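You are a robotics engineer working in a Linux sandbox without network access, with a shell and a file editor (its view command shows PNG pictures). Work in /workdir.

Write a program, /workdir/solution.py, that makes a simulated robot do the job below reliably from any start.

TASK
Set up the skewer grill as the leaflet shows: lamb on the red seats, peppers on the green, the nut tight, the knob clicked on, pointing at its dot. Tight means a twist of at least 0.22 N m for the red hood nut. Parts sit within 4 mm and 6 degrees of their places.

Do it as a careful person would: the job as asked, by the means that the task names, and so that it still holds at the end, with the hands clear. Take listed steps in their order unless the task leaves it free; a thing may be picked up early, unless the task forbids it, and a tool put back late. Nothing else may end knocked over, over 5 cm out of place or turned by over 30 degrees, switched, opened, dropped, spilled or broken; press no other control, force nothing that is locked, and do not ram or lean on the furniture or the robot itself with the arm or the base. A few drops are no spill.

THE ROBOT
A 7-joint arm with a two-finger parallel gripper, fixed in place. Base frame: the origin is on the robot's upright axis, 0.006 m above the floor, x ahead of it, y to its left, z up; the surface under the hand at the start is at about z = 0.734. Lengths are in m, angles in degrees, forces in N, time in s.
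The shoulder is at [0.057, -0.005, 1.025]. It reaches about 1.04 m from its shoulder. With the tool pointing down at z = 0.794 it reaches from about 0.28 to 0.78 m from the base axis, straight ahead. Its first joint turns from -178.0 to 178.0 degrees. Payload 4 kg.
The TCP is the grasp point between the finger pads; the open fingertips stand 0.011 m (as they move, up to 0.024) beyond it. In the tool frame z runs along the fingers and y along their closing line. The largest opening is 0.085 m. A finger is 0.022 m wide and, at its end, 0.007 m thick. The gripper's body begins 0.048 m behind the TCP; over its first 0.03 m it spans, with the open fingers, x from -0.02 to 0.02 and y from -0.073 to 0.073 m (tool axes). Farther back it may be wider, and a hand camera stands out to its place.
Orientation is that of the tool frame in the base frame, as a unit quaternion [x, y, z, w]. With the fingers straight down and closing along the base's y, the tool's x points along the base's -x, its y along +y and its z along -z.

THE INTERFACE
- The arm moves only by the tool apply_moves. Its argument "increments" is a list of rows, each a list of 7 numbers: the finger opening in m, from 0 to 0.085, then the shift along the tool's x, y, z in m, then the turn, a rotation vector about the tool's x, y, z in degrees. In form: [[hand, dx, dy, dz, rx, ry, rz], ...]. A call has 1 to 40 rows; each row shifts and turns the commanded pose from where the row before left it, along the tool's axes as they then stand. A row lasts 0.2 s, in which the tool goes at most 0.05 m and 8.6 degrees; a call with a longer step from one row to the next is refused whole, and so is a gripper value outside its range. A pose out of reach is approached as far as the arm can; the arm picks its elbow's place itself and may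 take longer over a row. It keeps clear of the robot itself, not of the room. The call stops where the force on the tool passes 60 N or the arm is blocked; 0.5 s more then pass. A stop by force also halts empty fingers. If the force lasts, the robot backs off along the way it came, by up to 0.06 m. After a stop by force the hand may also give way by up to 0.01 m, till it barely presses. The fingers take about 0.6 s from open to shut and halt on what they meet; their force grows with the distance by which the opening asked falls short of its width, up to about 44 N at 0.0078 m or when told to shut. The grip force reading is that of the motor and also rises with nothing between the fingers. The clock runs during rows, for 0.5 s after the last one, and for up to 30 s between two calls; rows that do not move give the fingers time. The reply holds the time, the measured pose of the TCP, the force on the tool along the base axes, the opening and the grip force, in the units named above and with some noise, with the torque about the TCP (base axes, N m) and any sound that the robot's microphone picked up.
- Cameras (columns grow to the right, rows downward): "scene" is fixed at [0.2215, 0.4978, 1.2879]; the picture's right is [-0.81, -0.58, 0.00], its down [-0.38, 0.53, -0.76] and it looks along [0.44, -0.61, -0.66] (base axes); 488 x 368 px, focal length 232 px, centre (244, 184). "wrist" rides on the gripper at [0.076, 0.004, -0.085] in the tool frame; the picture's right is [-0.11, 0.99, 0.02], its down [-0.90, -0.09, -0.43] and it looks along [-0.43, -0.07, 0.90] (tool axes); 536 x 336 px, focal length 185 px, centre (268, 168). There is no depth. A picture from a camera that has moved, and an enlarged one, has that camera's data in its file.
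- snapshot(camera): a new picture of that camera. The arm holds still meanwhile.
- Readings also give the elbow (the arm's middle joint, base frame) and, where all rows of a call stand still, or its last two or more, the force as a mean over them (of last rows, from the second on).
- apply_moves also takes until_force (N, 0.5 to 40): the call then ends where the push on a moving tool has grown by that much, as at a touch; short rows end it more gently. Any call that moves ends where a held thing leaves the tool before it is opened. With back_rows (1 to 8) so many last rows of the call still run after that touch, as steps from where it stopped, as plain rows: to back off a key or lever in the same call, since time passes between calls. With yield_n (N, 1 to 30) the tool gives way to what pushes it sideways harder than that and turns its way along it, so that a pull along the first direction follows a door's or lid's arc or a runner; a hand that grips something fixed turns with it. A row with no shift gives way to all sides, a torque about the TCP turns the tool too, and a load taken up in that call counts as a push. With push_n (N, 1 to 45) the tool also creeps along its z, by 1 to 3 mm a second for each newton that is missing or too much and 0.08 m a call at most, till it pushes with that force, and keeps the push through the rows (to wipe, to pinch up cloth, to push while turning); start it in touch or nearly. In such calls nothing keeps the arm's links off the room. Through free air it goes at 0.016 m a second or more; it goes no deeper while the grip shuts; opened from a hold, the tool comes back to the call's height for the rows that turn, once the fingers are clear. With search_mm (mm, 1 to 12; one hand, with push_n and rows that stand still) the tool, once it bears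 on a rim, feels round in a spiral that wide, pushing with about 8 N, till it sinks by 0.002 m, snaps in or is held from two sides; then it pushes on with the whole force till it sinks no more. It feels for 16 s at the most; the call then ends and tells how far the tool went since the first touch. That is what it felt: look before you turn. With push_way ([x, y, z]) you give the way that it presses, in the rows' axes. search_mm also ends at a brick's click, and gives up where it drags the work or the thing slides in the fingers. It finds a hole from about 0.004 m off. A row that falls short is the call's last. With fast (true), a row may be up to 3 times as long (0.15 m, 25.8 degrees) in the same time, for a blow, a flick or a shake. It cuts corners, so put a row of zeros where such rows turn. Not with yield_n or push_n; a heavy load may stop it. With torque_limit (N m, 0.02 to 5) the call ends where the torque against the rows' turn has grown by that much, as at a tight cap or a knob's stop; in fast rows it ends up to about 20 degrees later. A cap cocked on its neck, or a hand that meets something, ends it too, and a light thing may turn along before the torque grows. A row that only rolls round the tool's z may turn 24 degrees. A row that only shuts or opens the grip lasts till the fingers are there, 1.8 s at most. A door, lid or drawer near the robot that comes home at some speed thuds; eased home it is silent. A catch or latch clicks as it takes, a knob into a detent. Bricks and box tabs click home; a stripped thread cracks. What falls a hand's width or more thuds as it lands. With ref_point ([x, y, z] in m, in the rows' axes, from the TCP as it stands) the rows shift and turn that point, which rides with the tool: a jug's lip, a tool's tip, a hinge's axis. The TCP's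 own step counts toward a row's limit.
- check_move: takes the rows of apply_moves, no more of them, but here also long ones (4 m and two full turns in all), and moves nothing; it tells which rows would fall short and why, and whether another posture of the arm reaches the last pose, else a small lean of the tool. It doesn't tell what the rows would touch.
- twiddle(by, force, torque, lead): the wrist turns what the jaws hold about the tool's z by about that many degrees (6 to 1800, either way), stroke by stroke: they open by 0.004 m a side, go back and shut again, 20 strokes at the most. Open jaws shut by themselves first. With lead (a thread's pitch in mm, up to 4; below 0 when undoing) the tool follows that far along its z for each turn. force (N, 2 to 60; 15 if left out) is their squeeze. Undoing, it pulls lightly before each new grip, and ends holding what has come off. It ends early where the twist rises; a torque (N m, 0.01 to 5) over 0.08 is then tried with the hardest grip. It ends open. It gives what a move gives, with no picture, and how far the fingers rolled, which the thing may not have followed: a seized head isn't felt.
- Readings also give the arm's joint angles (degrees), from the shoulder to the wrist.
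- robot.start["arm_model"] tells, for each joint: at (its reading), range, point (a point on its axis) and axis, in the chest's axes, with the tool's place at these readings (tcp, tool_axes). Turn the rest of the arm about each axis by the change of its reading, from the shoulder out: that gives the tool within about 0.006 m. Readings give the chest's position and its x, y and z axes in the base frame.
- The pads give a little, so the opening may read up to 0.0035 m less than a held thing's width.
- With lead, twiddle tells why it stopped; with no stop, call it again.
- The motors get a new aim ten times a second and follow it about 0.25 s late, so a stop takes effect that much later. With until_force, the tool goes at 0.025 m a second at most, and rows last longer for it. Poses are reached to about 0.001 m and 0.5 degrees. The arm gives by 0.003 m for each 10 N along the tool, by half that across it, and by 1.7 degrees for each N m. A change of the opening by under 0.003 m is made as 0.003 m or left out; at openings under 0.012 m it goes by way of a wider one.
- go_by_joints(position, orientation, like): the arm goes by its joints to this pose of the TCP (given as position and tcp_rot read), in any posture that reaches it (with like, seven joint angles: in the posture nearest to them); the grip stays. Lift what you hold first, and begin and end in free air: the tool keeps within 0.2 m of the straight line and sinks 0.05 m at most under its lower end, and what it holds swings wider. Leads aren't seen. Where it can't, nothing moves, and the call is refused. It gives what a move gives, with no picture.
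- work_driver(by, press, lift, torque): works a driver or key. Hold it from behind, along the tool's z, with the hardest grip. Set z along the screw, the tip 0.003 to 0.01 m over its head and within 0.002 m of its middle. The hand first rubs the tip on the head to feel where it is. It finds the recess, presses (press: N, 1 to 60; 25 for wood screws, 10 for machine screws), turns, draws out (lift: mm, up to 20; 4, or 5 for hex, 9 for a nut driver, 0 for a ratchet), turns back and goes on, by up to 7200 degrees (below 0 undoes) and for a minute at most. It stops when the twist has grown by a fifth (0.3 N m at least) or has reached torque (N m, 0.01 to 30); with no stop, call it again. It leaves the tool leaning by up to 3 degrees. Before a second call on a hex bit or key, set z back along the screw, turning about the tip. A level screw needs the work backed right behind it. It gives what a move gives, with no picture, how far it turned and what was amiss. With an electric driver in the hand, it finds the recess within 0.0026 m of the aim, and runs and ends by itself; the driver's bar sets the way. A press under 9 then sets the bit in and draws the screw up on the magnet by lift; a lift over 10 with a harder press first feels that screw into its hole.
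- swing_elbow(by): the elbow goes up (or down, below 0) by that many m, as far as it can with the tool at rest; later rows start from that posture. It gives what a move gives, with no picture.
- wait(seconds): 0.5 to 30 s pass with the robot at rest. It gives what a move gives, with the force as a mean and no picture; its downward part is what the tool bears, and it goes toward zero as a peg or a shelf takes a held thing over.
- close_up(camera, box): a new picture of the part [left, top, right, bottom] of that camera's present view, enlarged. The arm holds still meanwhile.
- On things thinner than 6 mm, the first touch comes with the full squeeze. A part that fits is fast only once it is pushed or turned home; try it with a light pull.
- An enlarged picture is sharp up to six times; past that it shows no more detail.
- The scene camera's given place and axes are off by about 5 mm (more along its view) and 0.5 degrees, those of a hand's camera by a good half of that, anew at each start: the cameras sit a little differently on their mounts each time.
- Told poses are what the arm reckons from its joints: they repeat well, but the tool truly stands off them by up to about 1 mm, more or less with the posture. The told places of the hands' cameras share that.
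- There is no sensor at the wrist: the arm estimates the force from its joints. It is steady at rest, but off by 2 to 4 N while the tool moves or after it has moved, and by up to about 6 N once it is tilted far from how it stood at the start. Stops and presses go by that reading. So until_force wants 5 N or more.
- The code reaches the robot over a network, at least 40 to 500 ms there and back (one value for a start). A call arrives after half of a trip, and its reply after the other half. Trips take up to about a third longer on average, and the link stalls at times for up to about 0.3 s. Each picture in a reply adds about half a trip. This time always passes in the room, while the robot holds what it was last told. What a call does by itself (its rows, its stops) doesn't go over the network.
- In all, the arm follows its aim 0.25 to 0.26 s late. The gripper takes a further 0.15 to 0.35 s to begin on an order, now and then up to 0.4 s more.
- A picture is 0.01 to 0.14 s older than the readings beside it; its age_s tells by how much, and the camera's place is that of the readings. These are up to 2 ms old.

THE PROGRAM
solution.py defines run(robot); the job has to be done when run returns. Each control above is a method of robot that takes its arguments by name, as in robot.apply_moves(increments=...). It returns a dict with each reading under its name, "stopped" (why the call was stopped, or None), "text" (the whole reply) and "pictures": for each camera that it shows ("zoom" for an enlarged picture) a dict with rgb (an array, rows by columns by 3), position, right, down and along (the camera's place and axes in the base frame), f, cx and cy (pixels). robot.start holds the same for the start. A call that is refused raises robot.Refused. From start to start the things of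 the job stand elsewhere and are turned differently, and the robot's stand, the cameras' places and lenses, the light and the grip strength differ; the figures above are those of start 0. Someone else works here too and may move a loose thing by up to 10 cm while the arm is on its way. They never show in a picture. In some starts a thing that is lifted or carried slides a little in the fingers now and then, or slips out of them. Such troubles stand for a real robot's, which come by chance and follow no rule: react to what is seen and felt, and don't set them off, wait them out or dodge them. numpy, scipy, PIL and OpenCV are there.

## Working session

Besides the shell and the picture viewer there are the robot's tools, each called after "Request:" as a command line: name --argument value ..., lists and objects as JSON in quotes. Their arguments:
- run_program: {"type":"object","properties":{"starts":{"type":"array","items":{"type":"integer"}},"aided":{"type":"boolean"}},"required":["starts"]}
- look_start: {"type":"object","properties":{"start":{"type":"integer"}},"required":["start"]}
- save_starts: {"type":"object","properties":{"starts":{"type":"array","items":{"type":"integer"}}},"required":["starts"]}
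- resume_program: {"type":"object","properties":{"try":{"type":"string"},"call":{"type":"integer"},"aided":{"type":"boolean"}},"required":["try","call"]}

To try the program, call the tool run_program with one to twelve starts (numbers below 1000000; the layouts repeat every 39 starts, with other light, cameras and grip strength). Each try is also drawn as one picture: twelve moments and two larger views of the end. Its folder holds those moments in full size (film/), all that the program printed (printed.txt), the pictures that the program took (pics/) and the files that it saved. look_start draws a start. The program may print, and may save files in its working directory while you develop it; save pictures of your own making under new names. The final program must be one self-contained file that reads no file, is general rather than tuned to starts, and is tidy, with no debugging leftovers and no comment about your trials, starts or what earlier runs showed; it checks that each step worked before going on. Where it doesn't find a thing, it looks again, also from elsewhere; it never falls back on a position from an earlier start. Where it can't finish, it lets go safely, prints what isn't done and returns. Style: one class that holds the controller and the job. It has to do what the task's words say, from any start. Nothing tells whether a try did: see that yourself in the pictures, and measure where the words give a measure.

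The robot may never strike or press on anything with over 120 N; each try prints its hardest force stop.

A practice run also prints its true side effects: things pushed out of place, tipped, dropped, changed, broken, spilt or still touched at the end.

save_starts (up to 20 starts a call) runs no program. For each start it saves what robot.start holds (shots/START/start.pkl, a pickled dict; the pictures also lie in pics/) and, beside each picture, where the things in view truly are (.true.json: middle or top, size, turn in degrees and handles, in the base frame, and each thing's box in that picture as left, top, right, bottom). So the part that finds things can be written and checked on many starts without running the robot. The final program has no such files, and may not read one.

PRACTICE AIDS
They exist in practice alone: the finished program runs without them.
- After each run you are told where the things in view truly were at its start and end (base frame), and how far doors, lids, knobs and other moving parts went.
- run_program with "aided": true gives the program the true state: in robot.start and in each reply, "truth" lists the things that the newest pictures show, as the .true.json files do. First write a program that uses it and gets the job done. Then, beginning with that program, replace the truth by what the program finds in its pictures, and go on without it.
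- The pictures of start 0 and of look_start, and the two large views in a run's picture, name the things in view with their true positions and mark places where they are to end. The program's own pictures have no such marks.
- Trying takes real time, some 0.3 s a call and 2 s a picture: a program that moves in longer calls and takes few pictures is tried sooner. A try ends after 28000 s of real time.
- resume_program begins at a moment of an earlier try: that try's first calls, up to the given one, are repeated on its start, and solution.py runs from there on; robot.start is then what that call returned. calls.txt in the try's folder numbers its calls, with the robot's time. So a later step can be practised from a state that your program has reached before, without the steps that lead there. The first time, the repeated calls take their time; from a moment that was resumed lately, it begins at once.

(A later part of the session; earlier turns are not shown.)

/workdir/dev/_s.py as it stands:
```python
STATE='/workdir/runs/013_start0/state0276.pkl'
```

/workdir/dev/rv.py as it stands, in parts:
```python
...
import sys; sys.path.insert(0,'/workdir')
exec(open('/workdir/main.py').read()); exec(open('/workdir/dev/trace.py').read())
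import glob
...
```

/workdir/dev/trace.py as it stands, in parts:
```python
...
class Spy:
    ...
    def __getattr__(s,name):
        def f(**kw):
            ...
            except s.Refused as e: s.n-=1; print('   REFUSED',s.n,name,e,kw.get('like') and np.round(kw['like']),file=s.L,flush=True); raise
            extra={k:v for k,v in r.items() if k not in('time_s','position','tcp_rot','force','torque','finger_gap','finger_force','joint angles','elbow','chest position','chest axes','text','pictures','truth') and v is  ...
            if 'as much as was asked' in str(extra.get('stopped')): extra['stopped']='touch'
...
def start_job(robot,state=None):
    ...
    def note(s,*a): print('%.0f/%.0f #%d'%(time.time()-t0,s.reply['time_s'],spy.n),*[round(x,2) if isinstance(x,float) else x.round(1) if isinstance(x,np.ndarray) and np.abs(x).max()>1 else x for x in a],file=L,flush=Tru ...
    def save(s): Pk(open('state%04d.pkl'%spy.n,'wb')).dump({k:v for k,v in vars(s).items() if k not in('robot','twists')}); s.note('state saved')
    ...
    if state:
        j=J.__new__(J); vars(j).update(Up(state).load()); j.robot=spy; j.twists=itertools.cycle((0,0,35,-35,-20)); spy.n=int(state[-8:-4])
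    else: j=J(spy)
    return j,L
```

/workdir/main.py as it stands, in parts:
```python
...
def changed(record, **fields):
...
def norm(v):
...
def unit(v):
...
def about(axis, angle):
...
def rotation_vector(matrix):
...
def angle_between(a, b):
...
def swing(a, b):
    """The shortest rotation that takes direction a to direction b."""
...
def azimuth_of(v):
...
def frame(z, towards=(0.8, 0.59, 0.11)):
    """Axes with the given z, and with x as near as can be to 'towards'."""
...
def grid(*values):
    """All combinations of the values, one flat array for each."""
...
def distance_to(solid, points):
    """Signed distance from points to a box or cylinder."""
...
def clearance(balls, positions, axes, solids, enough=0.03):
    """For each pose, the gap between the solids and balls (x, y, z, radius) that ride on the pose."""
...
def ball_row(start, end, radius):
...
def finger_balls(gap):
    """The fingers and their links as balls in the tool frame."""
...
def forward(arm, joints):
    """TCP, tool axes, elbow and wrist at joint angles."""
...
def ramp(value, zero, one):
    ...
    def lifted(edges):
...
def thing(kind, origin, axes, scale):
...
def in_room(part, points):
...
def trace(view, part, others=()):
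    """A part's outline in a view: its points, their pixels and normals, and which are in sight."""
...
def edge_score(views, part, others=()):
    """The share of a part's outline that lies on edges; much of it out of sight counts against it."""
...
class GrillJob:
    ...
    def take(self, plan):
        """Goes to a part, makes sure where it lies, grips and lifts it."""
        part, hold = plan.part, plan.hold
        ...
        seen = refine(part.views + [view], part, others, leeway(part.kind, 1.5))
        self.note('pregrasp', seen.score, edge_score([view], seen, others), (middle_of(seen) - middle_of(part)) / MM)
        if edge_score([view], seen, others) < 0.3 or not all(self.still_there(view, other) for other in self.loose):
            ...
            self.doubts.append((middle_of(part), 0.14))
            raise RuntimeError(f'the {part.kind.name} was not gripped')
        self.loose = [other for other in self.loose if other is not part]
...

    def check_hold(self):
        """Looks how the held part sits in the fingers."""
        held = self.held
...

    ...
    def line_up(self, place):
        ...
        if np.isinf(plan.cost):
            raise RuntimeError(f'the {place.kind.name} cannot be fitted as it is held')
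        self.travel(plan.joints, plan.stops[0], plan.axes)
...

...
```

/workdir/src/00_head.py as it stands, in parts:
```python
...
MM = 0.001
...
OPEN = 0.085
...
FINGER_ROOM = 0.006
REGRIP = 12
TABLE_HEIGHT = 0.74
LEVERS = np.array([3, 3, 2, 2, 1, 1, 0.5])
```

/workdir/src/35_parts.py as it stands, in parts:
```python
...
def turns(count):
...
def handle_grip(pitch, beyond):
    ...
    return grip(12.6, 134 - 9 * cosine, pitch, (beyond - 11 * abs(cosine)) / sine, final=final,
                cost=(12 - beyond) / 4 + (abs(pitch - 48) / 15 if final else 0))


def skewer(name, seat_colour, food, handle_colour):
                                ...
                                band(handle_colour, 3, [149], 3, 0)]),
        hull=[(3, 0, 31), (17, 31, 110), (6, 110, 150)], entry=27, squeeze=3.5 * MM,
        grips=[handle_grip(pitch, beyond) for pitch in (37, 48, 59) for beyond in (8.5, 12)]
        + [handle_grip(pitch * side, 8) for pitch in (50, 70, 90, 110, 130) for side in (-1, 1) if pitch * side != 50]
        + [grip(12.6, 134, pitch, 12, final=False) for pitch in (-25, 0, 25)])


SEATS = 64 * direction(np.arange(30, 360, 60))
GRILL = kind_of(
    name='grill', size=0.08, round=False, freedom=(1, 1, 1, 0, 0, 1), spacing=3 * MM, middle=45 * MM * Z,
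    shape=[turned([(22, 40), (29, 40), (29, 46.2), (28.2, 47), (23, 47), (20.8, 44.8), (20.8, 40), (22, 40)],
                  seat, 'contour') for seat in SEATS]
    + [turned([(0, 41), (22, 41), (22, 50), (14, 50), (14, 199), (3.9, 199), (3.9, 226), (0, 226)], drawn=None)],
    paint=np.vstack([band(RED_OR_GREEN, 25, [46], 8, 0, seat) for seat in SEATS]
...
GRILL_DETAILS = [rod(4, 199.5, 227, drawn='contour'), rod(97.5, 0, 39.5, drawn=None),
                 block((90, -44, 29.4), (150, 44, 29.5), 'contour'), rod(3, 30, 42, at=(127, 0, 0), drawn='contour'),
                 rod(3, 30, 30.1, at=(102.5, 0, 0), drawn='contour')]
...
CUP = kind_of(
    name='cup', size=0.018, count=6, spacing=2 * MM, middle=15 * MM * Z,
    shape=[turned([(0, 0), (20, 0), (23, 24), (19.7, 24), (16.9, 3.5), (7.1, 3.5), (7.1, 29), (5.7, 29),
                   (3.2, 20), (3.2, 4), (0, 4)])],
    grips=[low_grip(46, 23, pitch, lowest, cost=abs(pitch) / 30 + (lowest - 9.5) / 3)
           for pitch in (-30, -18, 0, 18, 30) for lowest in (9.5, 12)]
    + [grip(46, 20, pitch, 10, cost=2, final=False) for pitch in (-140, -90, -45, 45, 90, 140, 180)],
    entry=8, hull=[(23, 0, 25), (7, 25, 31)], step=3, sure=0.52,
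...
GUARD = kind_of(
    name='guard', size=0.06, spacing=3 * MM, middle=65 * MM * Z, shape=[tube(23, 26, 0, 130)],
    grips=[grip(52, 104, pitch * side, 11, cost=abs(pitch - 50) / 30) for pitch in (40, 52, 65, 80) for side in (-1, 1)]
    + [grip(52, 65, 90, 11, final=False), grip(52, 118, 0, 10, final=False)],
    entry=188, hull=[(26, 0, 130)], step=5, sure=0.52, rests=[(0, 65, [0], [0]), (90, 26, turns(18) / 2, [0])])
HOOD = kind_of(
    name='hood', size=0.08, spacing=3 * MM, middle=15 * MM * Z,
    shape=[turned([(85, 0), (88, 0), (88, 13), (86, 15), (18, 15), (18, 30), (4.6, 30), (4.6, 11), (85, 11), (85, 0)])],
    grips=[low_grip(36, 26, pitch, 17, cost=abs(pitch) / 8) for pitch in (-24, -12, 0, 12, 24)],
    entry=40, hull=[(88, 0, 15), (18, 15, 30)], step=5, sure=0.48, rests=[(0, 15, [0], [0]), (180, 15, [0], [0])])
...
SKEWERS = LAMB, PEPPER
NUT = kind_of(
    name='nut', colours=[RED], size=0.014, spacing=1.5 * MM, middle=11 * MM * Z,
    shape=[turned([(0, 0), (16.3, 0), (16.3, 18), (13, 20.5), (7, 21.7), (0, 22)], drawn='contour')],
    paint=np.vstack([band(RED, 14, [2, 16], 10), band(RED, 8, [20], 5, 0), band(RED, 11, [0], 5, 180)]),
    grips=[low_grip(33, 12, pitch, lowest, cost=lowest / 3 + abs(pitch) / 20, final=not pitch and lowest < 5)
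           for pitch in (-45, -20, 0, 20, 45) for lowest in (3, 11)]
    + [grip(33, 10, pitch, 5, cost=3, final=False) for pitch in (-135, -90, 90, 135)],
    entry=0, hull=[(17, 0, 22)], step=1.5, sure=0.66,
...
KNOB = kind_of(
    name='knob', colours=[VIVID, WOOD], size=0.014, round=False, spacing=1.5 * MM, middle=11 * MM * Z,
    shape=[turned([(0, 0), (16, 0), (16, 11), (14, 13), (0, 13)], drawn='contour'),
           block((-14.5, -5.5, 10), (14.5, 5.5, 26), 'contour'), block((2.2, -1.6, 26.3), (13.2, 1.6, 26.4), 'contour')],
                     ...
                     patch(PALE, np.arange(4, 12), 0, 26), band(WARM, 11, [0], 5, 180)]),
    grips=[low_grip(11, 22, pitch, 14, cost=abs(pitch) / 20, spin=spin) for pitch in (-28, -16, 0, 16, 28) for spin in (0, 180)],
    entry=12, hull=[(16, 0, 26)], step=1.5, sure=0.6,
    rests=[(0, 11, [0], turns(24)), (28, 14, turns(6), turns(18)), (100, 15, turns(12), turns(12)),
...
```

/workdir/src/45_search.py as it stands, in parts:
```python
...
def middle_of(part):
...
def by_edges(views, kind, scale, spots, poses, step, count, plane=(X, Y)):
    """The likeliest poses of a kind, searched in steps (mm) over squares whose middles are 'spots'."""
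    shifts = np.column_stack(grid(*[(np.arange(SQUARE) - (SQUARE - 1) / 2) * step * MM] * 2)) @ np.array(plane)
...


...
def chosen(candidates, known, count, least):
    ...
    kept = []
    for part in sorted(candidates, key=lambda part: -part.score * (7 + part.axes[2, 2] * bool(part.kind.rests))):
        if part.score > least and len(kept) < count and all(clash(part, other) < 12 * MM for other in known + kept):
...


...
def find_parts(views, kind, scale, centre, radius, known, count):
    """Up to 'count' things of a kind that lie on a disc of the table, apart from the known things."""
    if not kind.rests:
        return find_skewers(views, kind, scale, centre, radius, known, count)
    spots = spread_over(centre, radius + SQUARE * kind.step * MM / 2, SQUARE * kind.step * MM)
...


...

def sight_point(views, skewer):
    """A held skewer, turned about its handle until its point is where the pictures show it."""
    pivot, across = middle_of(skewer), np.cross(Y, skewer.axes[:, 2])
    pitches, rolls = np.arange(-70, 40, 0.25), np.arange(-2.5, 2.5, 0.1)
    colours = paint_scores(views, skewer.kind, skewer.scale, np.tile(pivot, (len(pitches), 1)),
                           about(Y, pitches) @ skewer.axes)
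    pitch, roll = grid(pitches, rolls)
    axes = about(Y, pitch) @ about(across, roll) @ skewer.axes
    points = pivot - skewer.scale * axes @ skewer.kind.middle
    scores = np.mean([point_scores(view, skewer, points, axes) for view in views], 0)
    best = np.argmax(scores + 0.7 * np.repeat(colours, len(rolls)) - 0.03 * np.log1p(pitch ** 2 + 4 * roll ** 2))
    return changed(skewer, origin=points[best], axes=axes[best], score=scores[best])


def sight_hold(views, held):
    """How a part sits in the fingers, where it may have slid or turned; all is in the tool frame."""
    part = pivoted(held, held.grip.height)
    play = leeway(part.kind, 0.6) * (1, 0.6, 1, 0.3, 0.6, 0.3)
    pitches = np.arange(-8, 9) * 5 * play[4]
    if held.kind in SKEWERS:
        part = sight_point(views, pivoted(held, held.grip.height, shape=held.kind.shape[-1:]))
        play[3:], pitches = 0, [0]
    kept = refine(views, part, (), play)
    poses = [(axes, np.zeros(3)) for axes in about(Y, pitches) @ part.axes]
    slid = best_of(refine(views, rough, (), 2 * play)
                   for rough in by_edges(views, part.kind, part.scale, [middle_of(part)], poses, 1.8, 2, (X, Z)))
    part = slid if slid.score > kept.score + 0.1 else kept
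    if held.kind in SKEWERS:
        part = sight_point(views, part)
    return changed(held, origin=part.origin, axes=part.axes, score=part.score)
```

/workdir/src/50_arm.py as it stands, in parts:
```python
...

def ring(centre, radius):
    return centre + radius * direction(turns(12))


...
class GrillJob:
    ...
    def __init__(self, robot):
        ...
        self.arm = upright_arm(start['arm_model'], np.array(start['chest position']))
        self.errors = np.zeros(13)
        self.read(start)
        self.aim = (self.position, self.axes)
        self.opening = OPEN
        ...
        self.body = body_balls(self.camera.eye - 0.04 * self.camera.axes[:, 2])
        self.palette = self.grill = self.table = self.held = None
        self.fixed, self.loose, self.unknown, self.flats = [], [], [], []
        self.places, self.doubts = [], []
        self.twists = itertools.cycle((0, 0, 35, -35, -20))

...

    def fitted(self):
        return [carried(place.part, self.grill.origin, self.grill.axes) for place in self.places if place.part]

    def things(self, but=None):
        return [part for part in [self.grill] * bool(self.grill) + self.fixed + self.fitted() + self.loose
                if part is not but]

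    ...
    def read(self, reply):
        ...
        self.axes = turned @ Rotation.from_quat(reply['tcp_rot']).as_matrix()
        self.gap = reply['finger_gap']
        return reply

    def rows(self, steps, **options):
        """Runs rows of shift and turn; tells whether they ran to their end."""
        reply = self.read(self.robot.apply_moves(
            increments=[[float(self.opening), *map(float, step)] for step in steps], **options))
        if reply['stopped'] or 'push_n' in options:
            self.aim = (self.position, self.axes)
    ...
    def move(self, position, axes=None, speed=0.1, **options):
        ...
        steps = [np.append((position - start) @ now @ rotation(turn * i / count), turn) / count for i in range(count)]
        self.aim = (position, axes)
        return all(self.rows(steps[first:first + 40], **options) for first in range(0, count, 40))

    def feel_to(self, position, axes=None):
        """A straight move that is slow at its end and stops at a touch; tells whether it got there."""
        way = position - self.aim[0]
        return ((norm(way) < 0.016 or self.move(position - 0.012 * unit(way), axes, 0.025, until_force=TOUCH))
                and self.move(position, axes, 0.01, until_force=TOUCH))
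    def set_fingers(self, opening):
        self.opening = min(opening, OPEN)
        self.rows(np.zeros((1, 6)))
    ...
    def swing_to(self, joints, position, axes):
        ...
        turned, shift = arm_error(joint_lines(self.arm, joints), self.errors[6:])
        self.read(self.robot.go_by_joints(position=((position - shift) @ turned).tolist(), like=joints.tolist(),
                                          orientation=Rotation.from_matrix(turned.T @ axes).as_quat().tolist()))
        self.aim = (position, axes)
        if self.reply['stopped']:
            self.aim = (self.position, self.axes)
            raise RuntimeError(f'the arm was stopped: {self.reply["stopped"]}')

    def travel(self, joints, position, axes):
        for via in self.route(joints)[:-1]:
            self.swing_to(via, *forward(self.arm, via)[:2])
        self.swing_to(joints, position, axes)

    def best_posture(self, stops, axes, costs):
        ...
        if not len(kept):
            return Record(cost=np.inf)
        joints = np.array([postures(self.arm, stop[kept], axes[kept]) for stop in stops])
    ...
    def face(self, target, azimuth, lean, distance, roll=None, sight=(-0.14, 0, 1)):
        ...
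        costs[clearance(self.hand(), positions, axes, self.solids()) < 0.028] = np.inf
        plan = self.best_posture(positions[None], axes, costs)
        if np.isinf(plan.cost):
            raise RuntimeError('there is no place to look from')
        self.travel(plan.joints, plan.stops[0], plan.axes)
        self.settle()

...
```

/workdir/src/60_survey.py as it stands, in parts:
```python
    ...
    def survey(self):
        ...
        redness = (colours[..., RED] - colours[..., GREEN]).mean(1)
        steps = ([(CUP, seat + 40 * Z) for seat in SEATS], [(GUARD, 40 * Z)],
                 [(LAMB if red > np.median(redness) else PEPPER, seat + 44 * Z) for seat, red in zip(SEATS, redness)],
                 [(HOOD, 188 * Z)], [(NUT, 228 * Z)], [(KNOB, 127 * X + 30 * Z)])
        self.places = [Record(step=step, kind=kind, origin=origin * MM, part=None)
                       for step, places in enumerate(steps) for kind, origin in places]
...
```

View /workdir/v/a.png

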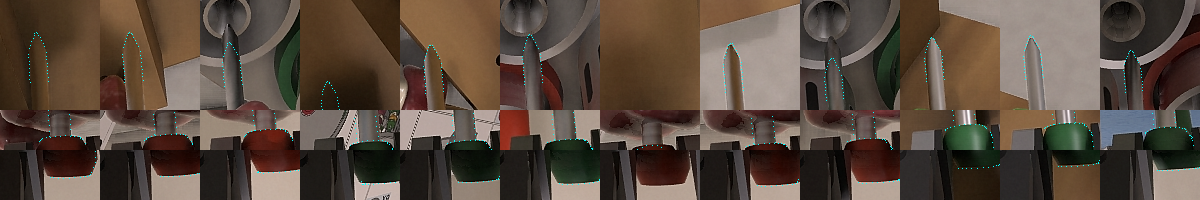

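```bash
cd /workdir && python3 - <<'E'
p='src/45_search.py'; s=open(p).read()
a=s.index("def sight_point")
s=s[:a]+'''def sight_point(views, skewer):
    """A held skewer, turned about its handle until its point is where the pictures show it."""
    def poses(axes):
        return in_room(skewer, pivot) - skewer.scale * axes @ pivot, axes

    pivot, pitches = skewer.grip.height * Z, np.arange(-70, 41)
    points, axes = poses(about(Y, pitches) @ skewer.axes)
    colours = paint_scores(views, skewer.kind, skewer.scale, points + skewer.scale * axes @ skewer.kind.middle, axes)
    rough = pitches[np.argmax(colours + 0.2 * (pitches == 0))]
    pitch, roll = grid(np.arange(-14, 14, 0.2), np.arange(-3, 3, 0.1))
    points, axes = poses(about(Y, rough + pitch) @ about(np.cross(Y, skewer.axes[:, 2]), roll) @ skewer.axes)
    scores = np.mean([point_scores(view, skewer, points, axes) for view in views], 0)
    best = np.argmax(scores - 0.03 * np.log1p(pitch ** 2 / 4 + roll ** 2))
    return changed(skewer, origin=points[best], axes=axes[best], score=scores[best])


def sight_hold(view, held):
    """How a part sits in the fingers, where it may have slid or turned; all is in the tool frame."""
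    part = pivoted(held, held.grip.height)
    play = leeway(part.kind, 0.6) * (1, 0.6, 1, 0.3, 0.6, 0.3)
    if held.kind in SKEWERS:
        part, play = pivoted(held, held.grip.height, shape=held.kind.shape[-1:]), np.array([1, 0.5, 1, 0, 0, 0])
    kept = refine([view], part, (), play)
    poses = [(axes, np.zeros(3)) for axes in about(Y, np.unique(np.arange(-8, 9) * 5 * play[4])) @ part.axes]
    slid = best_of(refine([view], rough, (), 2 * play)
                   for rough in by_edges([view], part.kind, part.scale, [middle_of(part)], poses, 1.8, 2, (X, Z)))
    part = slid if slid.score > max(kept.score + 0.1, 0.5) else kept
    return changed(held, origin=part.origin, axes=part.axes, score=part.score)
'''
open(p,'w').write(s)

p='src/35_parts.py'; s=open(p).read()
s=s.replace("[grip(46, 20, pitch, 10, cost=2, final=False) for pitch in (-140, -90, -45, 45, 90, 140, 180)]",
 "[grip(46, 20, pitch, 8, cost=abs(pitch) / 20, final=False) for pitch in SIDEWAYS]")
s=s.replace("[grip(33, 10, pitch, 5, cost=3, final=False) for pitch in (-135, -90, 90, 135)]","[grip(33, 10, pitch, 4, cost=abs(pitch) / 20 + 4, final=False) for pitch in SIDEWAYS]")
s=s.replace("for pitch in (-45, -20, 0, 20, 45) for lowest in (3, 11)]","for pitch in (-30, -15, 0, 15, 30) for lowest in (3, 11)]")
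s=s.replace("for spin in (0, 180)],","for spin in (0, 180)]\n    + [grip(32, 7, pitch, 4, cost=abs(pitch) / 20, spin=spin, final=False) for pitch in SIDEWAYS for spin in turns(12)],")
s=s.replace("[grip(52, 65, 90, 11, final=False), grip(52, 118, 0, 10, final=False)]","[grip(52, 65, pitch, 11, cost=2, final=False) for pitch in (-90, 90)]")
s=s.replace("SEATS = 64","SIDEWAYS = -135, -90, -45, 45, 90, 135, 180\nSEATS = 64")
s=s.replace("entry=27, squeeze=3.5 * MM,","entry=27, squeeze=3.5 * MM, rests=[(90, 15, [], [])],")
s=s.replace("cost=(12 - beyond) / 4 + (abs(pitch - 48) / 15 if final else 0))","cost=(12 - beyond) / 4 + (abs(pitch - 48) / 15 if final else 1))").replace("pitch, 12, final=False) for pitch in (-25","pitch, 12, cost=3, final=False) for pitch in (-25")
open(p,'w').write(s)
p='src/45_search.py'; s=open(p).read()
s=s.replace("bool(part.kind.rests)","(part.kind not in SKEWERS)").replace("    if not kind.rests:\n","    if kind in SKEWERS:\n")
open(p,'w').write(s)
E
cat > src/65_plan.py <<'E'

    # ------------------------------------------------------------ planning

    def crowding(self, gap, stops, axes, but=None):
        """For each path of the hand, the cost of coming near things; infinite where it would hit one."""
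        solids = self.solids(but)
        floors, others = ([solid for solid in solids if wide == (not solid.round and solid.half[:2].min() > 0.1)]
                          for wide in (True, False))
        way = np.concatenate([np.linspace(a, b, int(norm(b - a).max() / 0.03) + 2)[1:]
                              for a, b in itertools.pairwise(stops)] + [stops[:1]])
        poses = way.reshape(-1, 3), np.tile(axes, (len(way), 1, 1))
        costs = 0
        for balls, group, least, ample in ((finger_balls(gap), floors, -2, 2), (finger_balls(gap), others, -4, 7),
                                           (self.body, solids, 3, 22)):
            gaps = clearance(balls, *poses, group, ample * MM).reshape(len(way), -1).min(0) / MM
            costs = costs + np.where(gaps > least, 14 * ramp(gaps, ample, least) ** 3, np.inf)
        return costs

    def plan_pick(self, part, grip):
        """The best way to take a loose part with a grip: stand-off, grip and lifted place."""
        hold, poses = holding(part, grip), [part]
        if part.kind is GUARD:
            poses.append(placed(GUARD, middle_of(part), part.axes @ about(X, 180), part.scale))
        spins = about(Z, turns(24 if part.kind.round else 1))
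        axes = np.concatenate([pose.axes @ about(Z, azimuth_of(pose.axes[2]) * part.kind.round) @ spins @ hold.axes.T
                               for pose in poses])
        positions = np.repeat([pose.origin for pose in poses], len(spins), 0) - axes @ hold.origin
        positions, axes = positions[axes[:, 2, 2] < -0.15], axes[axes[:, 2, 2] < -0.15]
        if not len(axes):
            return NO_PLAN
        up = part.axes[:, 2] if part.axes[2, 2] > 0.97 else Z
        stops = np.array([positions - 0.065 * axes[..., 2], positions, positions + 0.055 * up])
        costs = self.crowding(hold.width + 2 * FINGER_ROOM, stops, axes, part) + 3 * np.abs(axes[:, 2, 1]) + grip.cost
        return changed(self.best_posture(stops, axes, costs + self.ill_omen(positions, axes)), part=part, hold=hold)

    def ill_omen(self, positions, axes):
        """The cost of tool poses for being like ones that have failed."""
        return sum(5 * (norm(positions - position) < 0.02) * (axes[..., 1] @ tried[:, 1]) ** 8
                   * (axes[..., 2] @ tried[:, 2]) ** 8 for position, tried in self.failures)

    def plan_put(self, hold, target, rise, but=None):
        """The best way to set a held part down as the target stands: hover, release and stand-off."""
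        axes = target.axes @ about(Z, turns(24 if target.kind.round else 1)) @ hold.axes.T
        positions = target.origin - axes @ hold.origin
        stops = np.array([positions + rise * Z, positions, positions - 0.055 * axes[..., 2]])
        costs = self.crowding(hold.width + 8 * MM, stops, axes, but)
        return self.best_posture(stops, axes, costs + self.ill_omen(positions, axes))

    def plan_fit(self, hold, place):
        return self.plan_put(hold, self.target(place), (hold.kind.entry * hold.scale + 20) * MM)

    def free_spots(self, room):
        """Handy places on the table or the board that have this much room about them."""
        spots = in_room(self.table, np.column_stack(grid(np.arange(-0.36, 0, 0.03), np.arange(-0.48, 0.5, 0.03), 0)))
        plate = solids_of(self.fixed[1])[0]
        inside = np.min(plate.half[:2] - np.abs((spots - plate.centre) @ plate.axes[:, :2]), 1)
        spots = np.vstack([(spots + np.outer(inside > 0, 2 * plate.half[2] * Z))[np.abs(inside) > room / 2]] + self.flats)
        gaps = np.min([distance_to(solid, spots + 0.02 * Z) for solid in self.solids()
                       if solid.round or solid.half[:2].min() < 0.1], 0)
        merits = (np.minimum(gaps, room) * 10 - np.abs(norm(spots[:, :2]) - 0.58) - 0.5 * norm(spots - self.position)
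                  + 0.1 * (np.arange(len(spots))[::-1] < len(self.flats)))
        return spots[distinct(merits, spots, 0.08, 10)]

    def plan_park(self):
        """The best way to lay the held part down so that it can then be gripped better."""
        held, kind, best = self.held, self.held.kind, NO_PLAN
        grips = sorted((grip for grip in kind.grips if grip.final or grip.cost < held.grip.cost), key=lambda grip: grip.cost)
        rests = [(round(lean / 90) * 90, height) for lean, height, _, _ in kind.rests if not 0 < lean < 60]
        for (lean, height), spot in itertools.product(rests, self.free_spots(0.04 + 1.4 * kind.size)):
            for heading in (0, 40, -40, 80, -80) if lean == 90 else (0,):
                axes = about(Z, azimuth_of(-spot) + heading) @ about(Y, lean)
                part = placed(kind, spot + height * held.scale * MM * Z, axes, held.scale)
                if best.cost < 5 + lean / 15 or any(clash(part, other) > 4 * MM for other in self.things()):
                    continue
                plan = self.plan_put(held, changed(part, kind=changed(kind, round=True)), 0.05)
                cost = plan.cost + lean / 15
                if cost < best.cost:
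                    cost += min([self.plan_pick(part, grip).cost for grip in grips[:60]] + [REGRIP])
                    best = cheapest([best, changed(plan, cost=cost, part=part)])
        return best

    def burden(self, part):
        """The cost of what a part would drag along when it is lifted."""
        depths = [max(clash(changed(part, origin=part.origin + rise * Z), other) for rise in (0.012, 0.025, 0.04))
                  for other in self.loose if other is not part]
        return np.maximum(np.array(depths) / MM - 2, 0).sum()

    def plan_step(self, places):
        """Which part to take next and how, and its place; None for that where it must be regripped first."""
        options, best = [], NO_PLAN
        farthest = {place.kind.name: place for place in sorted(places, key=lambda place: norm(self.target(place).origin))}
        for place in farthest.values():
            parts = [(part, self.burden(part)) for part in self.loose if part.kind is place.kind]
            nearness = -20 * norm(self.target(place).origin[:2])
            for grip in place.kind.grips if parts else ():
                fit = self.plan_fit(holding(parts[0][0], grip), place).cost if grip.final else np.inf
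                cost = fit if np.isfinite(fit) else REGRIP
                options += [Record(cost=cost + nearness + burden + grip.cost, part=part, grip=grip,
                                   place=place if np.isfinite(fit) else None) for part, burden in parts]
        for option in sorted(options, key=lambda option: option.cost):
            if option.cost + 0.5 < best.cost:
                pick = self.plan_pick(option.part, option.grip)
                best = cheapest([best, changed(pick, cost=option.cost - option.grip.cost + pick.cost, place=option.place)])
        return required(best, f'no {places[0].kind.name} can be gripped')
E
cat > src/70_job.py <<'E'

    # ------------------------------------------------------------ taking and setting down

    def still_there(self, view, part):
        others = self.things(part)
        return (norm(middle_of(part) - self.position) > 0.16 or trace(view, part, others)[3].mean() < 0.6
                or edge_score([view], part, others) > 0.2)

    def sight_again(self, part):
        """A loose part as it is seen from close by, provided that nothing has moved there."""
        others, view = self.things(part), self.shoot(corners(middle_of(part), 0.1), 0.45)
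        seen = refine(part.views + [view], part, others, leeway(part.kind, 1.5))
        score = edge_score([view], seen, others)
        self.note('pregrasp', seen.score, score, (middle_of(seen) - middle_of(part)) / MM)
        if (score < max(0.3, refine([view], seen, others).score - 0.25)
                or not all(self.still_there(view, other) for other in self.loose if other is not part)):
            raise RuntimeError(f'things near the {part.kind.name} are not where they were')
        return seen

    def take(self, plan):
        """Goes to a part, makes sure where it lies, grips and lifts it."""
        part, hold = plan.part, plan.hold
        self.travel(plan)
        self.set_fingers(hold.width + 2 * FINGER_ROOM)
        self.doubt = middle_of(part)
        seen = self.sight_again(part)
        turned = seen.axes @ part.axes.T
        position, axes = seen.origin + turned @ (plan.stops[1] - part.origin), turned @ plan.axes
        self.move(position - 0.045 * axes[:, 2], axes)
        if not self.feel_to(position):
            self.move(self.position - MM * axes[:, 2], axes)
        if norm(self.position - position) < 8 * MM:
            self.set_fingers(hold.width - part.kind.squeeze)
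        if self.reply['finger_force'] < 5 or not -6 * MM < self.gap - hold.width < 2.5 * MM:
            self.failures.append((position, axes))
            self.set_fingers(hold.width + 2 * FINGER_ROOM)
            self.move(plan.stops[0])
            raise RuntimeError(f'the {part.kind.name} was not gripped')
        self.loose = [other for other in self.loose if other is not part]
        self.held = changed(hold, origin=hold.origin + (position - self.position) @ self.axes * (X + Z), gap=self.gap)
        self.move(self.aim[0] + plan.stops[2] - plan.stops[1], speed=0.06)
        self.check_hold()

    def hand_view(self):
        """A picture of the held part, with the camera given in the tool frame."""
        self.settle()
        balls = hull_balls(carried(self.held, self.position, self.axes))
        view = self.shoot(np.vstack([corners(ball[:3], ball[3] + 0.014) for ball in balls]), 0.3)
        return changed(view, eye=self.camera.eye, axes=self.camera.axes)

    def check_hold(self):
        """Looks how the held part sits in the fingers."""
        view, before = self.hand_view(), self.held
        self.held = sight_hold(view, before)
        self.note('hold', self.held.score, (self.held.origin - before.origin) / MM, rotation_vector(self.held.axes @ before.axes.T))
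        return view

    def check_point(self, hover):
        """Looks where a held skewer's point is, against a bare background near the hovering pose."""
        offsets = spread_over(np.zeros(3), 0.24, 0.04, (0, 0.05, 0.1))
        positions, axes = hover.stops[0] + offsets, np.tile(hover.axes, (len(offsets), 1, 1))
        point = self.held.origin
        beyond = ball_row(point, point + 0.35 * unit(point - self.camera.eye), 0.01)
        clutter = [solid for part in self.things() for solid in solids_of(part)]
        costs = 10 * norm(offsets) + 5 * ramp(clearance(beyond, positions, axes, clutter), 0.02, 0)
        costs[clearance(self.hand(), positions, axes, self.solids()) < 0.02] = np.inf
        self.travel(required(self.best_posture(positions[None], axes, costs), 'there is no room to look at the skewer'))
        views, before = [self.check_hold()], self.held
        self.held = sight_point(views, before)
        if self.held.score < 0.55:
            self.move(self.aim[0] + 0.015 * Z)
            views.append(self.hand_view())
            self.held = sight_point(views, before)
        self.held = sight_point(views, sight_hold(views[-1], self.held))
        self.note('point', self.held.score, (self.held.origin - before.origin) @ before.axes / MM)
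        if self.held.score < 0.25:
            raise RuntimeError("the skewer's point is out of sight")

    def let_go(self):
        """Opens the fingers and draws the hand back."""
        self.held = None
        self.doubt = self.position
        self.set_fingers(self.gap + 9 * MM)
        self.move(self.aim[0] - 0.055 * self.aim[1][:, 2], speed=0.06)
        self.settle()

    def park(self):
        """Lays the held part down on a free spot and looks how it came to rest."""
        plan = required(self.plan_park(), f'there is no room to lay the {self.held.kind.name} down')
        self.travel(plan)
        self.feel_to(plan.stops[1] - 2 * MM * Z, slow=0.025)
        self.let_go()
        self.search(middle_of(plan.part), 0.1)

    # ------------------------------------------------------------ fitting parts to the grill

    def grill_near(self, point):
        """The grill as a picture from here shows it about a point, and that picture."""
        view = self.shoot(corners(point, 0.09), 0.5)
        grill, others = self.assembly()
        others += [carried(self.held, *self.tool_in(view))] if self.held else []
        if trace(view, grill, others)[3].sum() < 80:
            return self.grill, view
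        seen = refine([view], grill, others, (1, 1, 0, 0, 0, 0.2))
        self.note('grill', seen.score, trace(view, grill, others)[3].sum(), (seen.origin - grill.origin) / MM)
        if seen.score < 0.25 or norm(seen.origin - grill.origin) > 4 * MM:
            raise RuntimeError('the grill is not where it was')
        return seen, view

    def height_over(self, target):
        return (carried(self.held, self.position, self.axes).origin - target.origin)[2]

    def line_up(self, place):
        """Brings the held part upright and right over its place, by sight; gives the tool's goal."""
        excuse = f'the {place.kind.name} cannot be fitted as it is held'
        if place.kind in SKEWERS:
            self.check_point(required(self.plan_fit(self.held, place), excuse))
        self.travel(required(self.plan_fit(self.held, place), excuse))
        self.check_hold()
        target = self.target(place)
        target.origin = in_room(self.grill_near(target.origin)[0], place.origin)
        axes = swing(self.aim[1] @ self.held.axes[:, 2], Z) @ self.aim[1]
        if not place.kind.round:
            axes = target.axes @ self.held.axes.T
        rise = (place.kind.entry * target.scale + 6) * MM
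        if not self.feel_to(target.origin + rise * Z - axes @ self.held.origin, axes):
            raise RuntimeError(f'the {place.kind.name} met something over its place')
        self.settle()
        return self.aim[0] + target.origin - carried(self.held, self.position, self.axes).origin, axes

    def fit(self, place):
        """Sets the held part into its place, lets go, and looks that it sits there."""
        position, axes = self.line_up(place)
        target, above = self.target(place), self.aim[0]
        self.feel_to(position + (place.kind.entry * target.scale - 6) * MM * Z, slow=0.02) and \
            self.feel_to(position - 5 * MM * Z)
        self.note('height', self.height_over(target) / MM)
        if self.height_over(target) > 5 * MM and place.kind not in SKEWERS:
            self.rows(np.zeros((2, 6)), push_n=10, search_mm=4, push_way=(-self.axes[2]).tolist())
            self.note('searched', self.height_over(target) / MM)
            self.feel_to(self.position - (self.height_over(target) + 3 * MM) * Z, axes)
        if self.height_over(target) > 5 * MM:
            self.failures.append((position, axes))
            self.move(above + 0.01 * Z, axes, 0.05)
            raise RuntimeError(f'the {place.kind.name} did not go home')
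        if place.kind in (NUT, KNOB):
            raise KeyboardInterrupt
        self.let_go()
        place.done = self.sits(place, [self.shoot(corners(middle_of(target), 0.04 + place.kind.size), 0.4)])
        if not place.done:
            raise RuntimeError(f'the {place.kind.name} does not sit in its place')

    # ------------------------------------------------------------ the job

    def step(self):
        """Fits one more part, in the leaflet's order, or brings one nearer to that."""
        step = min(place.step for place in self.places if not place.done)
        places = [place for place in self.places if place.step == step and not place.done]
        plan = self.plan_step(places)
        self.note('PLAN', plan.part.kind.name, plan.part.origin, plan.cost, plan.place and plan.place.origin, plan.hold.axes[:, 2], plan.joints)
        self.take(plan)
        if plan.place:
            self.fit(plan.place)
        else:
            self.park()
E
python3 - <<'E'
p='/workdir/src/50_arm.py'; s=open(p).read()
s=s.replace('''def ring(centre''','''def cheapest(plans):
    return min(plans, key=lambda plan: plan.cost)


def required(plan, excuse):
    if np.isinf(plan.cost):
        raise RuntimeError(excuse)
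    return plan


def ring(centre''')
s=s.replace('''    def fitted(self):
        return [carried(place.part, self.grill.origin, self.grill.axes) for place in self.places if place.part]
''','''    def target(self, place):
        """The part that belongs in a place, as it would sit there."""
        return thing(place.kind, in_room(self.grill, place.origin), self.grill.axes @ about(Z, 180), self.grill.scale)

    def fitted(self, but=None):
        return [self.target(place) for place in self.places if place.done and place is not but]

    def assembly(self):
        """The grill as one shape with the parts that sit snugly on it, and the other things."""
        snug = CUP, GUARD, HOOD
        pieces = [changed(piece, at=piece.at + place.origin) for place in self.places
                  if place.done and place.kind in snug for piece in place.kind.shape]
        kind = changed(GRILL, shape=GRILL.shape + GRILL_DETAILS + pieces, paint=np.zeros((0, 7)))
        return changed(self.grill, kind=kind), [part for part in self.fitted() if part.kind not in snug]
''')
s=s.replace("self.fixed + self.fitted() + self.loose","self.fixed + self.fitted(but) + self.loose")
s=s.replace("self.places, self.doubts = [], []","self.places, self.failures = [], []").replace("self.table = self.held = None","self.table = self.held = self.doubt = None")
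s=s.replace('''        self.gap = reply['finger_gap']
        return reply
''','''        self.gap = reply['finger_gap']
        if reply.get('stopped'):
            self.aim = (self.position, self.axes)
        if self.held and self.gap < max(self.held.gap - 6 * MM, self.opening + MM):
            name, self.held, self.doubt = self.held.kind.name, None, self.position
            raise RuntimeError(f'the {name} slipped out of the fingers')
        return reply
''')
s=s.replace('''        self.errors = np.zeros(13)
        self.read(start)''','''        self.errors = np.zeros(13)
        self.palette = self.grill = self.table = self.held = self.doubt = None
        self.read(start)''').replace('''        self.palette = self.grill = self.table = self.held = self.doubt = None
        self.fixed''','''        self.fixed''')
s=s.replace("if reply['stopped'] or 'push_n' in options:","if 'push_n' in options:")
s=s.replace('''    def feel_to(self, position, axes=None):''','''    def feel_to(self, position, axes=None, slow=0.012):''').replace("norm(way) < 0.016 or self.move(position - 0.012 * unit(way)","norm(way) < 1.4 * slow or self.move(position - slow * unit(way)")
s=s.replace("self.opening = min(opening, OPEN)","self.opening = np.clip(opening, 0, OPEN)")
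s=s.replace('''        self.read(self.robot.go_by_joints(''','''        self.aim = (position, axes)
        self.read(self.robot.go_by_joints(''').replace('''        self.aim = (position, axes)
        if self.reply['stopped']:
            self.aim = (self.position, self.axes)
            raise''','''        if self.reply['stopped']:
            raise''')
s=s.replace('''    def travel(self, joints, position, axes):
        for via in self.route(joints)[:-1]:
            self.swing_to(via, *forward(self.arm, via)[:2])
        self.swing_to(joints, position, axes)''','''    def travel(self, plan):
        """Goes to the first stop of a plan."""
        for via in self.route(plan.joints)[:-1]:
            self.swing_to(via, *forward(self.arm, via)[:2])
        self.swing_to(plan.joints, plan.stops[0], plan.axes)''')
s=s.replace("return Record(cost=np.inf)","return NO_PLAN")
s=s.replace('''        plan = self.best_posture(positions[None], axes, costs)
        if np.isinf(plan.cost):
            raise RuntimeError('there is no place to look from')
        self.travel(plan.joints, plan.stops[0], plan.axes)
''','''        self.travel(required(self.best_posture(positions[None], axes, costs), 'there is no place to look from'))
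''')
open(p,'w').write(s)
p='/workdir/src/00_head.py'; s=open(p).read()
s=s.replace("LEVERS =","NO_PLAN = Record(cost=np.inf)\nLEVERS =")
open(p,'w').write(s)
p='/workdir/src/60_survey.py'; s=open(p).read()
s=s.replace("origin=origin * MM, part=None)","origin=origin * MM, done=False)").replace("(GUARD, 40 * Z)","(GUARD, 40.5 * Z)")
s+='''
    def sits(self, place, views):
        """Whether pictures show a part in its place."""
        target, others = self.target(place), self.things(place)
        part, spread, lean = target, leeway(place.kind, 1) * (1, 1, 1, 0.5, 0.5, 1), 5
        if place.kind in SKEWERS:
            part, spread, lean = pivoted(target, 0.01, size=0.13), (0.5, 0.5, 0.7, 2, 2, 0), 6.5
        seen = refine(views, part, others, spread)
        off, tilt = norm(seen.origin - target.origin), angle_between(seen.axes[:, 2], Z)
        self.note('sits', place.kind.name, seen.score, (seen.origin - target.origin) / MM, tilt, rotation_vector(seen.axes @ target.axes.T)[2])
        return seen.score > 0.35 and off < 3.5 * MM and tilt < lean
'''
open(p,'w').write(s)
p='/workdir/dev/trace.py'; s=open(p).read()
s=s.replace("spy.n=int(state[-8:-4])","""spy.n=int(state[-8:-4])
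        for p in j.places:
            if not hasattr(p,'done'): p.done=bool(p.part)
        vars(j).setdefault('failures',[]); vars(j).setdefault('doubt',None)""")
open(p,'w').write(s)
E
cat > dev/go.py <<'E'

def run(robot):
    j,L=start_job(robot,STATE)
    try:
        if not STATE:
            j.survey(); j.note('errors',j.errors,j.grill.origin,j.grill.scale,j.grill.score,j.table.score)
            j.note(' '.join('%s:%.2f/%.0f'%(p.kind.name[:3],p.score,angle_between(p.axes[:,2],Z)) for p in j.things()))
        while True:
            j.save(); j.step()
    except BaseException: traceback.print_exc(file=L); j.save()
    if 'truth' in robot.start: print([(t['name'][:5],t['centre'],t.get('tilt'),t.get('foot_top_z')) for t in robot.snapshot(camera='scene')['truth'] if 'cup' not in t['name']],file=L)
    L.close()
E
./dv.sh dev/go.py runs/015_start0/state0403.pkl
```

```text
(no output)
```

Request:
resume_program --try "015_start0" --call 403 --aided true

```text
start 0: the program ran to its end; ended at 586 s after 14 calls; force stops 0; side effects: grill skewer4 is still touched; picture: runs/016_start0/film.png
truly, at the start (base frame, m): skewer grill middle [0.521, 0.03, 0.852], turned -107.0 degrees; drip cup middle [0.497, 0.352, 0.759], turned 123.0 degrees; drip cup middle [0.457, 0.277, 0.756], turned -84.0 degrees; drip cup middle [0.51, 0.171, 0.759], turned 109.0 degrees; drip cup middle [0.638, 0.31, 0.759], turned -11.0 degrees; drip cup middle [0.572, 0.265, 0.759], turned -74.0 degrees; drip cup middle [0.571, 0.164, 0.759], turned 69.0 degrees; lamb skewer middle [0.622, -0.175, 0.822], turned -106.0 degrees; pepper skewer middle [0.584, -0.312, 0.822], turned -133.0 degrees; lamb skewer middle [0.589, -0.209, 0.822], turned -110.0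 degrees; pepper skewer middle [0.499, -0.303, 0.762], turned 7.0 degrees; lamb skewer middle [0.655, -0.293, 0.75], turned 20.0 degrees; pepper skewer middle [0.682, -0.395, 0.751], turned -77.0 degrees; heater guard middle [0.809, 0.316, 0.801], turned -164.0 degrees; grill hood middle [0.362, -0.246, 0.76], turned 12.0 degrees; red hood nut middle [0.764, 0.164, 0.745], turned 103.0 degrees
truly, at the end (base frame, m): skewer grill middle [0.521, 0.03, 0.852], turned -107.0 degrees; drip cup middle [0.502, 0.071, 0.791], turned -127.0 degrees; drip cup middle [0.482, 0.006, 0.791], turned 172.0 degrees; drip cup middle [0.527, -0.043, 0.791], turned 138.0 degrees; drip cup middle [0.565, 0.086, 0.791], turned -23.0 degrees; drip cup middle [0.611, 0.035, 0.791], turned 78.0 degrees; lamb skewer middle [0.528, -0.039, 0.857], turned -81.0 degrees; pepper skewer middle [0.594, -0.025, 0.857], turned -83.0 degrees; lamb skewer middle [0.613, 0.038, 0.857], turned -79.0 degrees; pepper skewer middle [0.511, 0.145, 0.778], turned -171.0 degrees; lamb skewer middle [0.627, -0.282, 0.992], turned 16.0 degrees; pepper skewer middle [0.682, -0.395, 0.751], turned -77.0 degrees; heater guard middle [0.547, 0.022, 0.843], turned -147.0 degrees; grill hood middle [0.363, -0.246, 0.76], turned 12.0 degrees; red hood nut middle [0.764, 0.164, 0.745], turned 103.0 degrees; orange timer knob middle [0.654, 0.177, 0.756], turned -167.0 degrees
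```

```bash
cd /workdir && ./lg 016_start0
```

```text
== 016_start0
#403 PLAN lamb skewer [0.625 -0.223 0.769] 4.36 None [-0.94 0. 0.342] [-25.7 58.6 0. 51.9 8.6 61.6 133.6]
#407 pregrasp 0.68 0.67 [-0.059 -0.226 -0.727]
#414 hold 0.76 [8.9 -0.7 -14.8] [-0. -0. -0.]
 REFUSED 415 go_by_joints it found no way there; nothing moved [24. 44. 0. 56. -24. 107. 15.]
 j.save(); j.step()
 self.park()
 self.travel(plan)
 self.swing_to(via, *forward(self.arm, via)[:2])
 self.read(self.robot.go_by_joints(position=((position - shift) @ turned).tolist(), like=joints.tolist(),
 orientation=Rotation.from_matrix(turned.T @ axes).as_quat().tolist()))
 try: r=getattr(s.r,name)(**kw)
Refused: it found no way there; nothing moved
[('skewe', [0.521, 0.03, 0.852], 0, [0.734, 0.97]), ('lamb ', [0.528, -0.039, 0.857], 3, [0.778, 0.936]), ('peppe', [0.594, -0.025, 0.857], 3, [0.778, 0.936]), ('lamb ', [0.613, 0.038, 0.857], 3, [0.778, 0.936]), ('peppe', [0.511, 0.145, 0.778], 113, [0.724, 0.831]), ('lamb ', [0.627, -0.282, 0.992], 73, [0.948, 1.036]), ('peppe', [0.682, -0.395, 0.751], 94, [0.724, 0.779]), ('heate', [0.547, 0.022, 0.843], 0, [0.775, 0.91]), ('grill', [0.363, -0.246, 0.76], 0, [0.744, 0.775]), ('red h', [0.764, 0.164, 0.745], 0, [0.734, 0.757])]
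```

```bash
cd /workdir && ls && wc -l src/*.py
```

```text
__pycache__
base.py
dev
dv.sh
lg
main.py
mk.sh
pics
runs
shots
solution.py
src
start0
tools.py
tx
v
   29 src/00_head.py
  238 src/10_geometry.py
  128 src/20_pictures.py
   89 src/30_shapes.py
  148 src/35_parts.py
   96 src/40_fit.py
  356 src/45_search.py
  262 src/50_arm.py
  105 src/60_survey.py
  104 src/65_plan.py
  165 src/70_job.py
 1720 total
```

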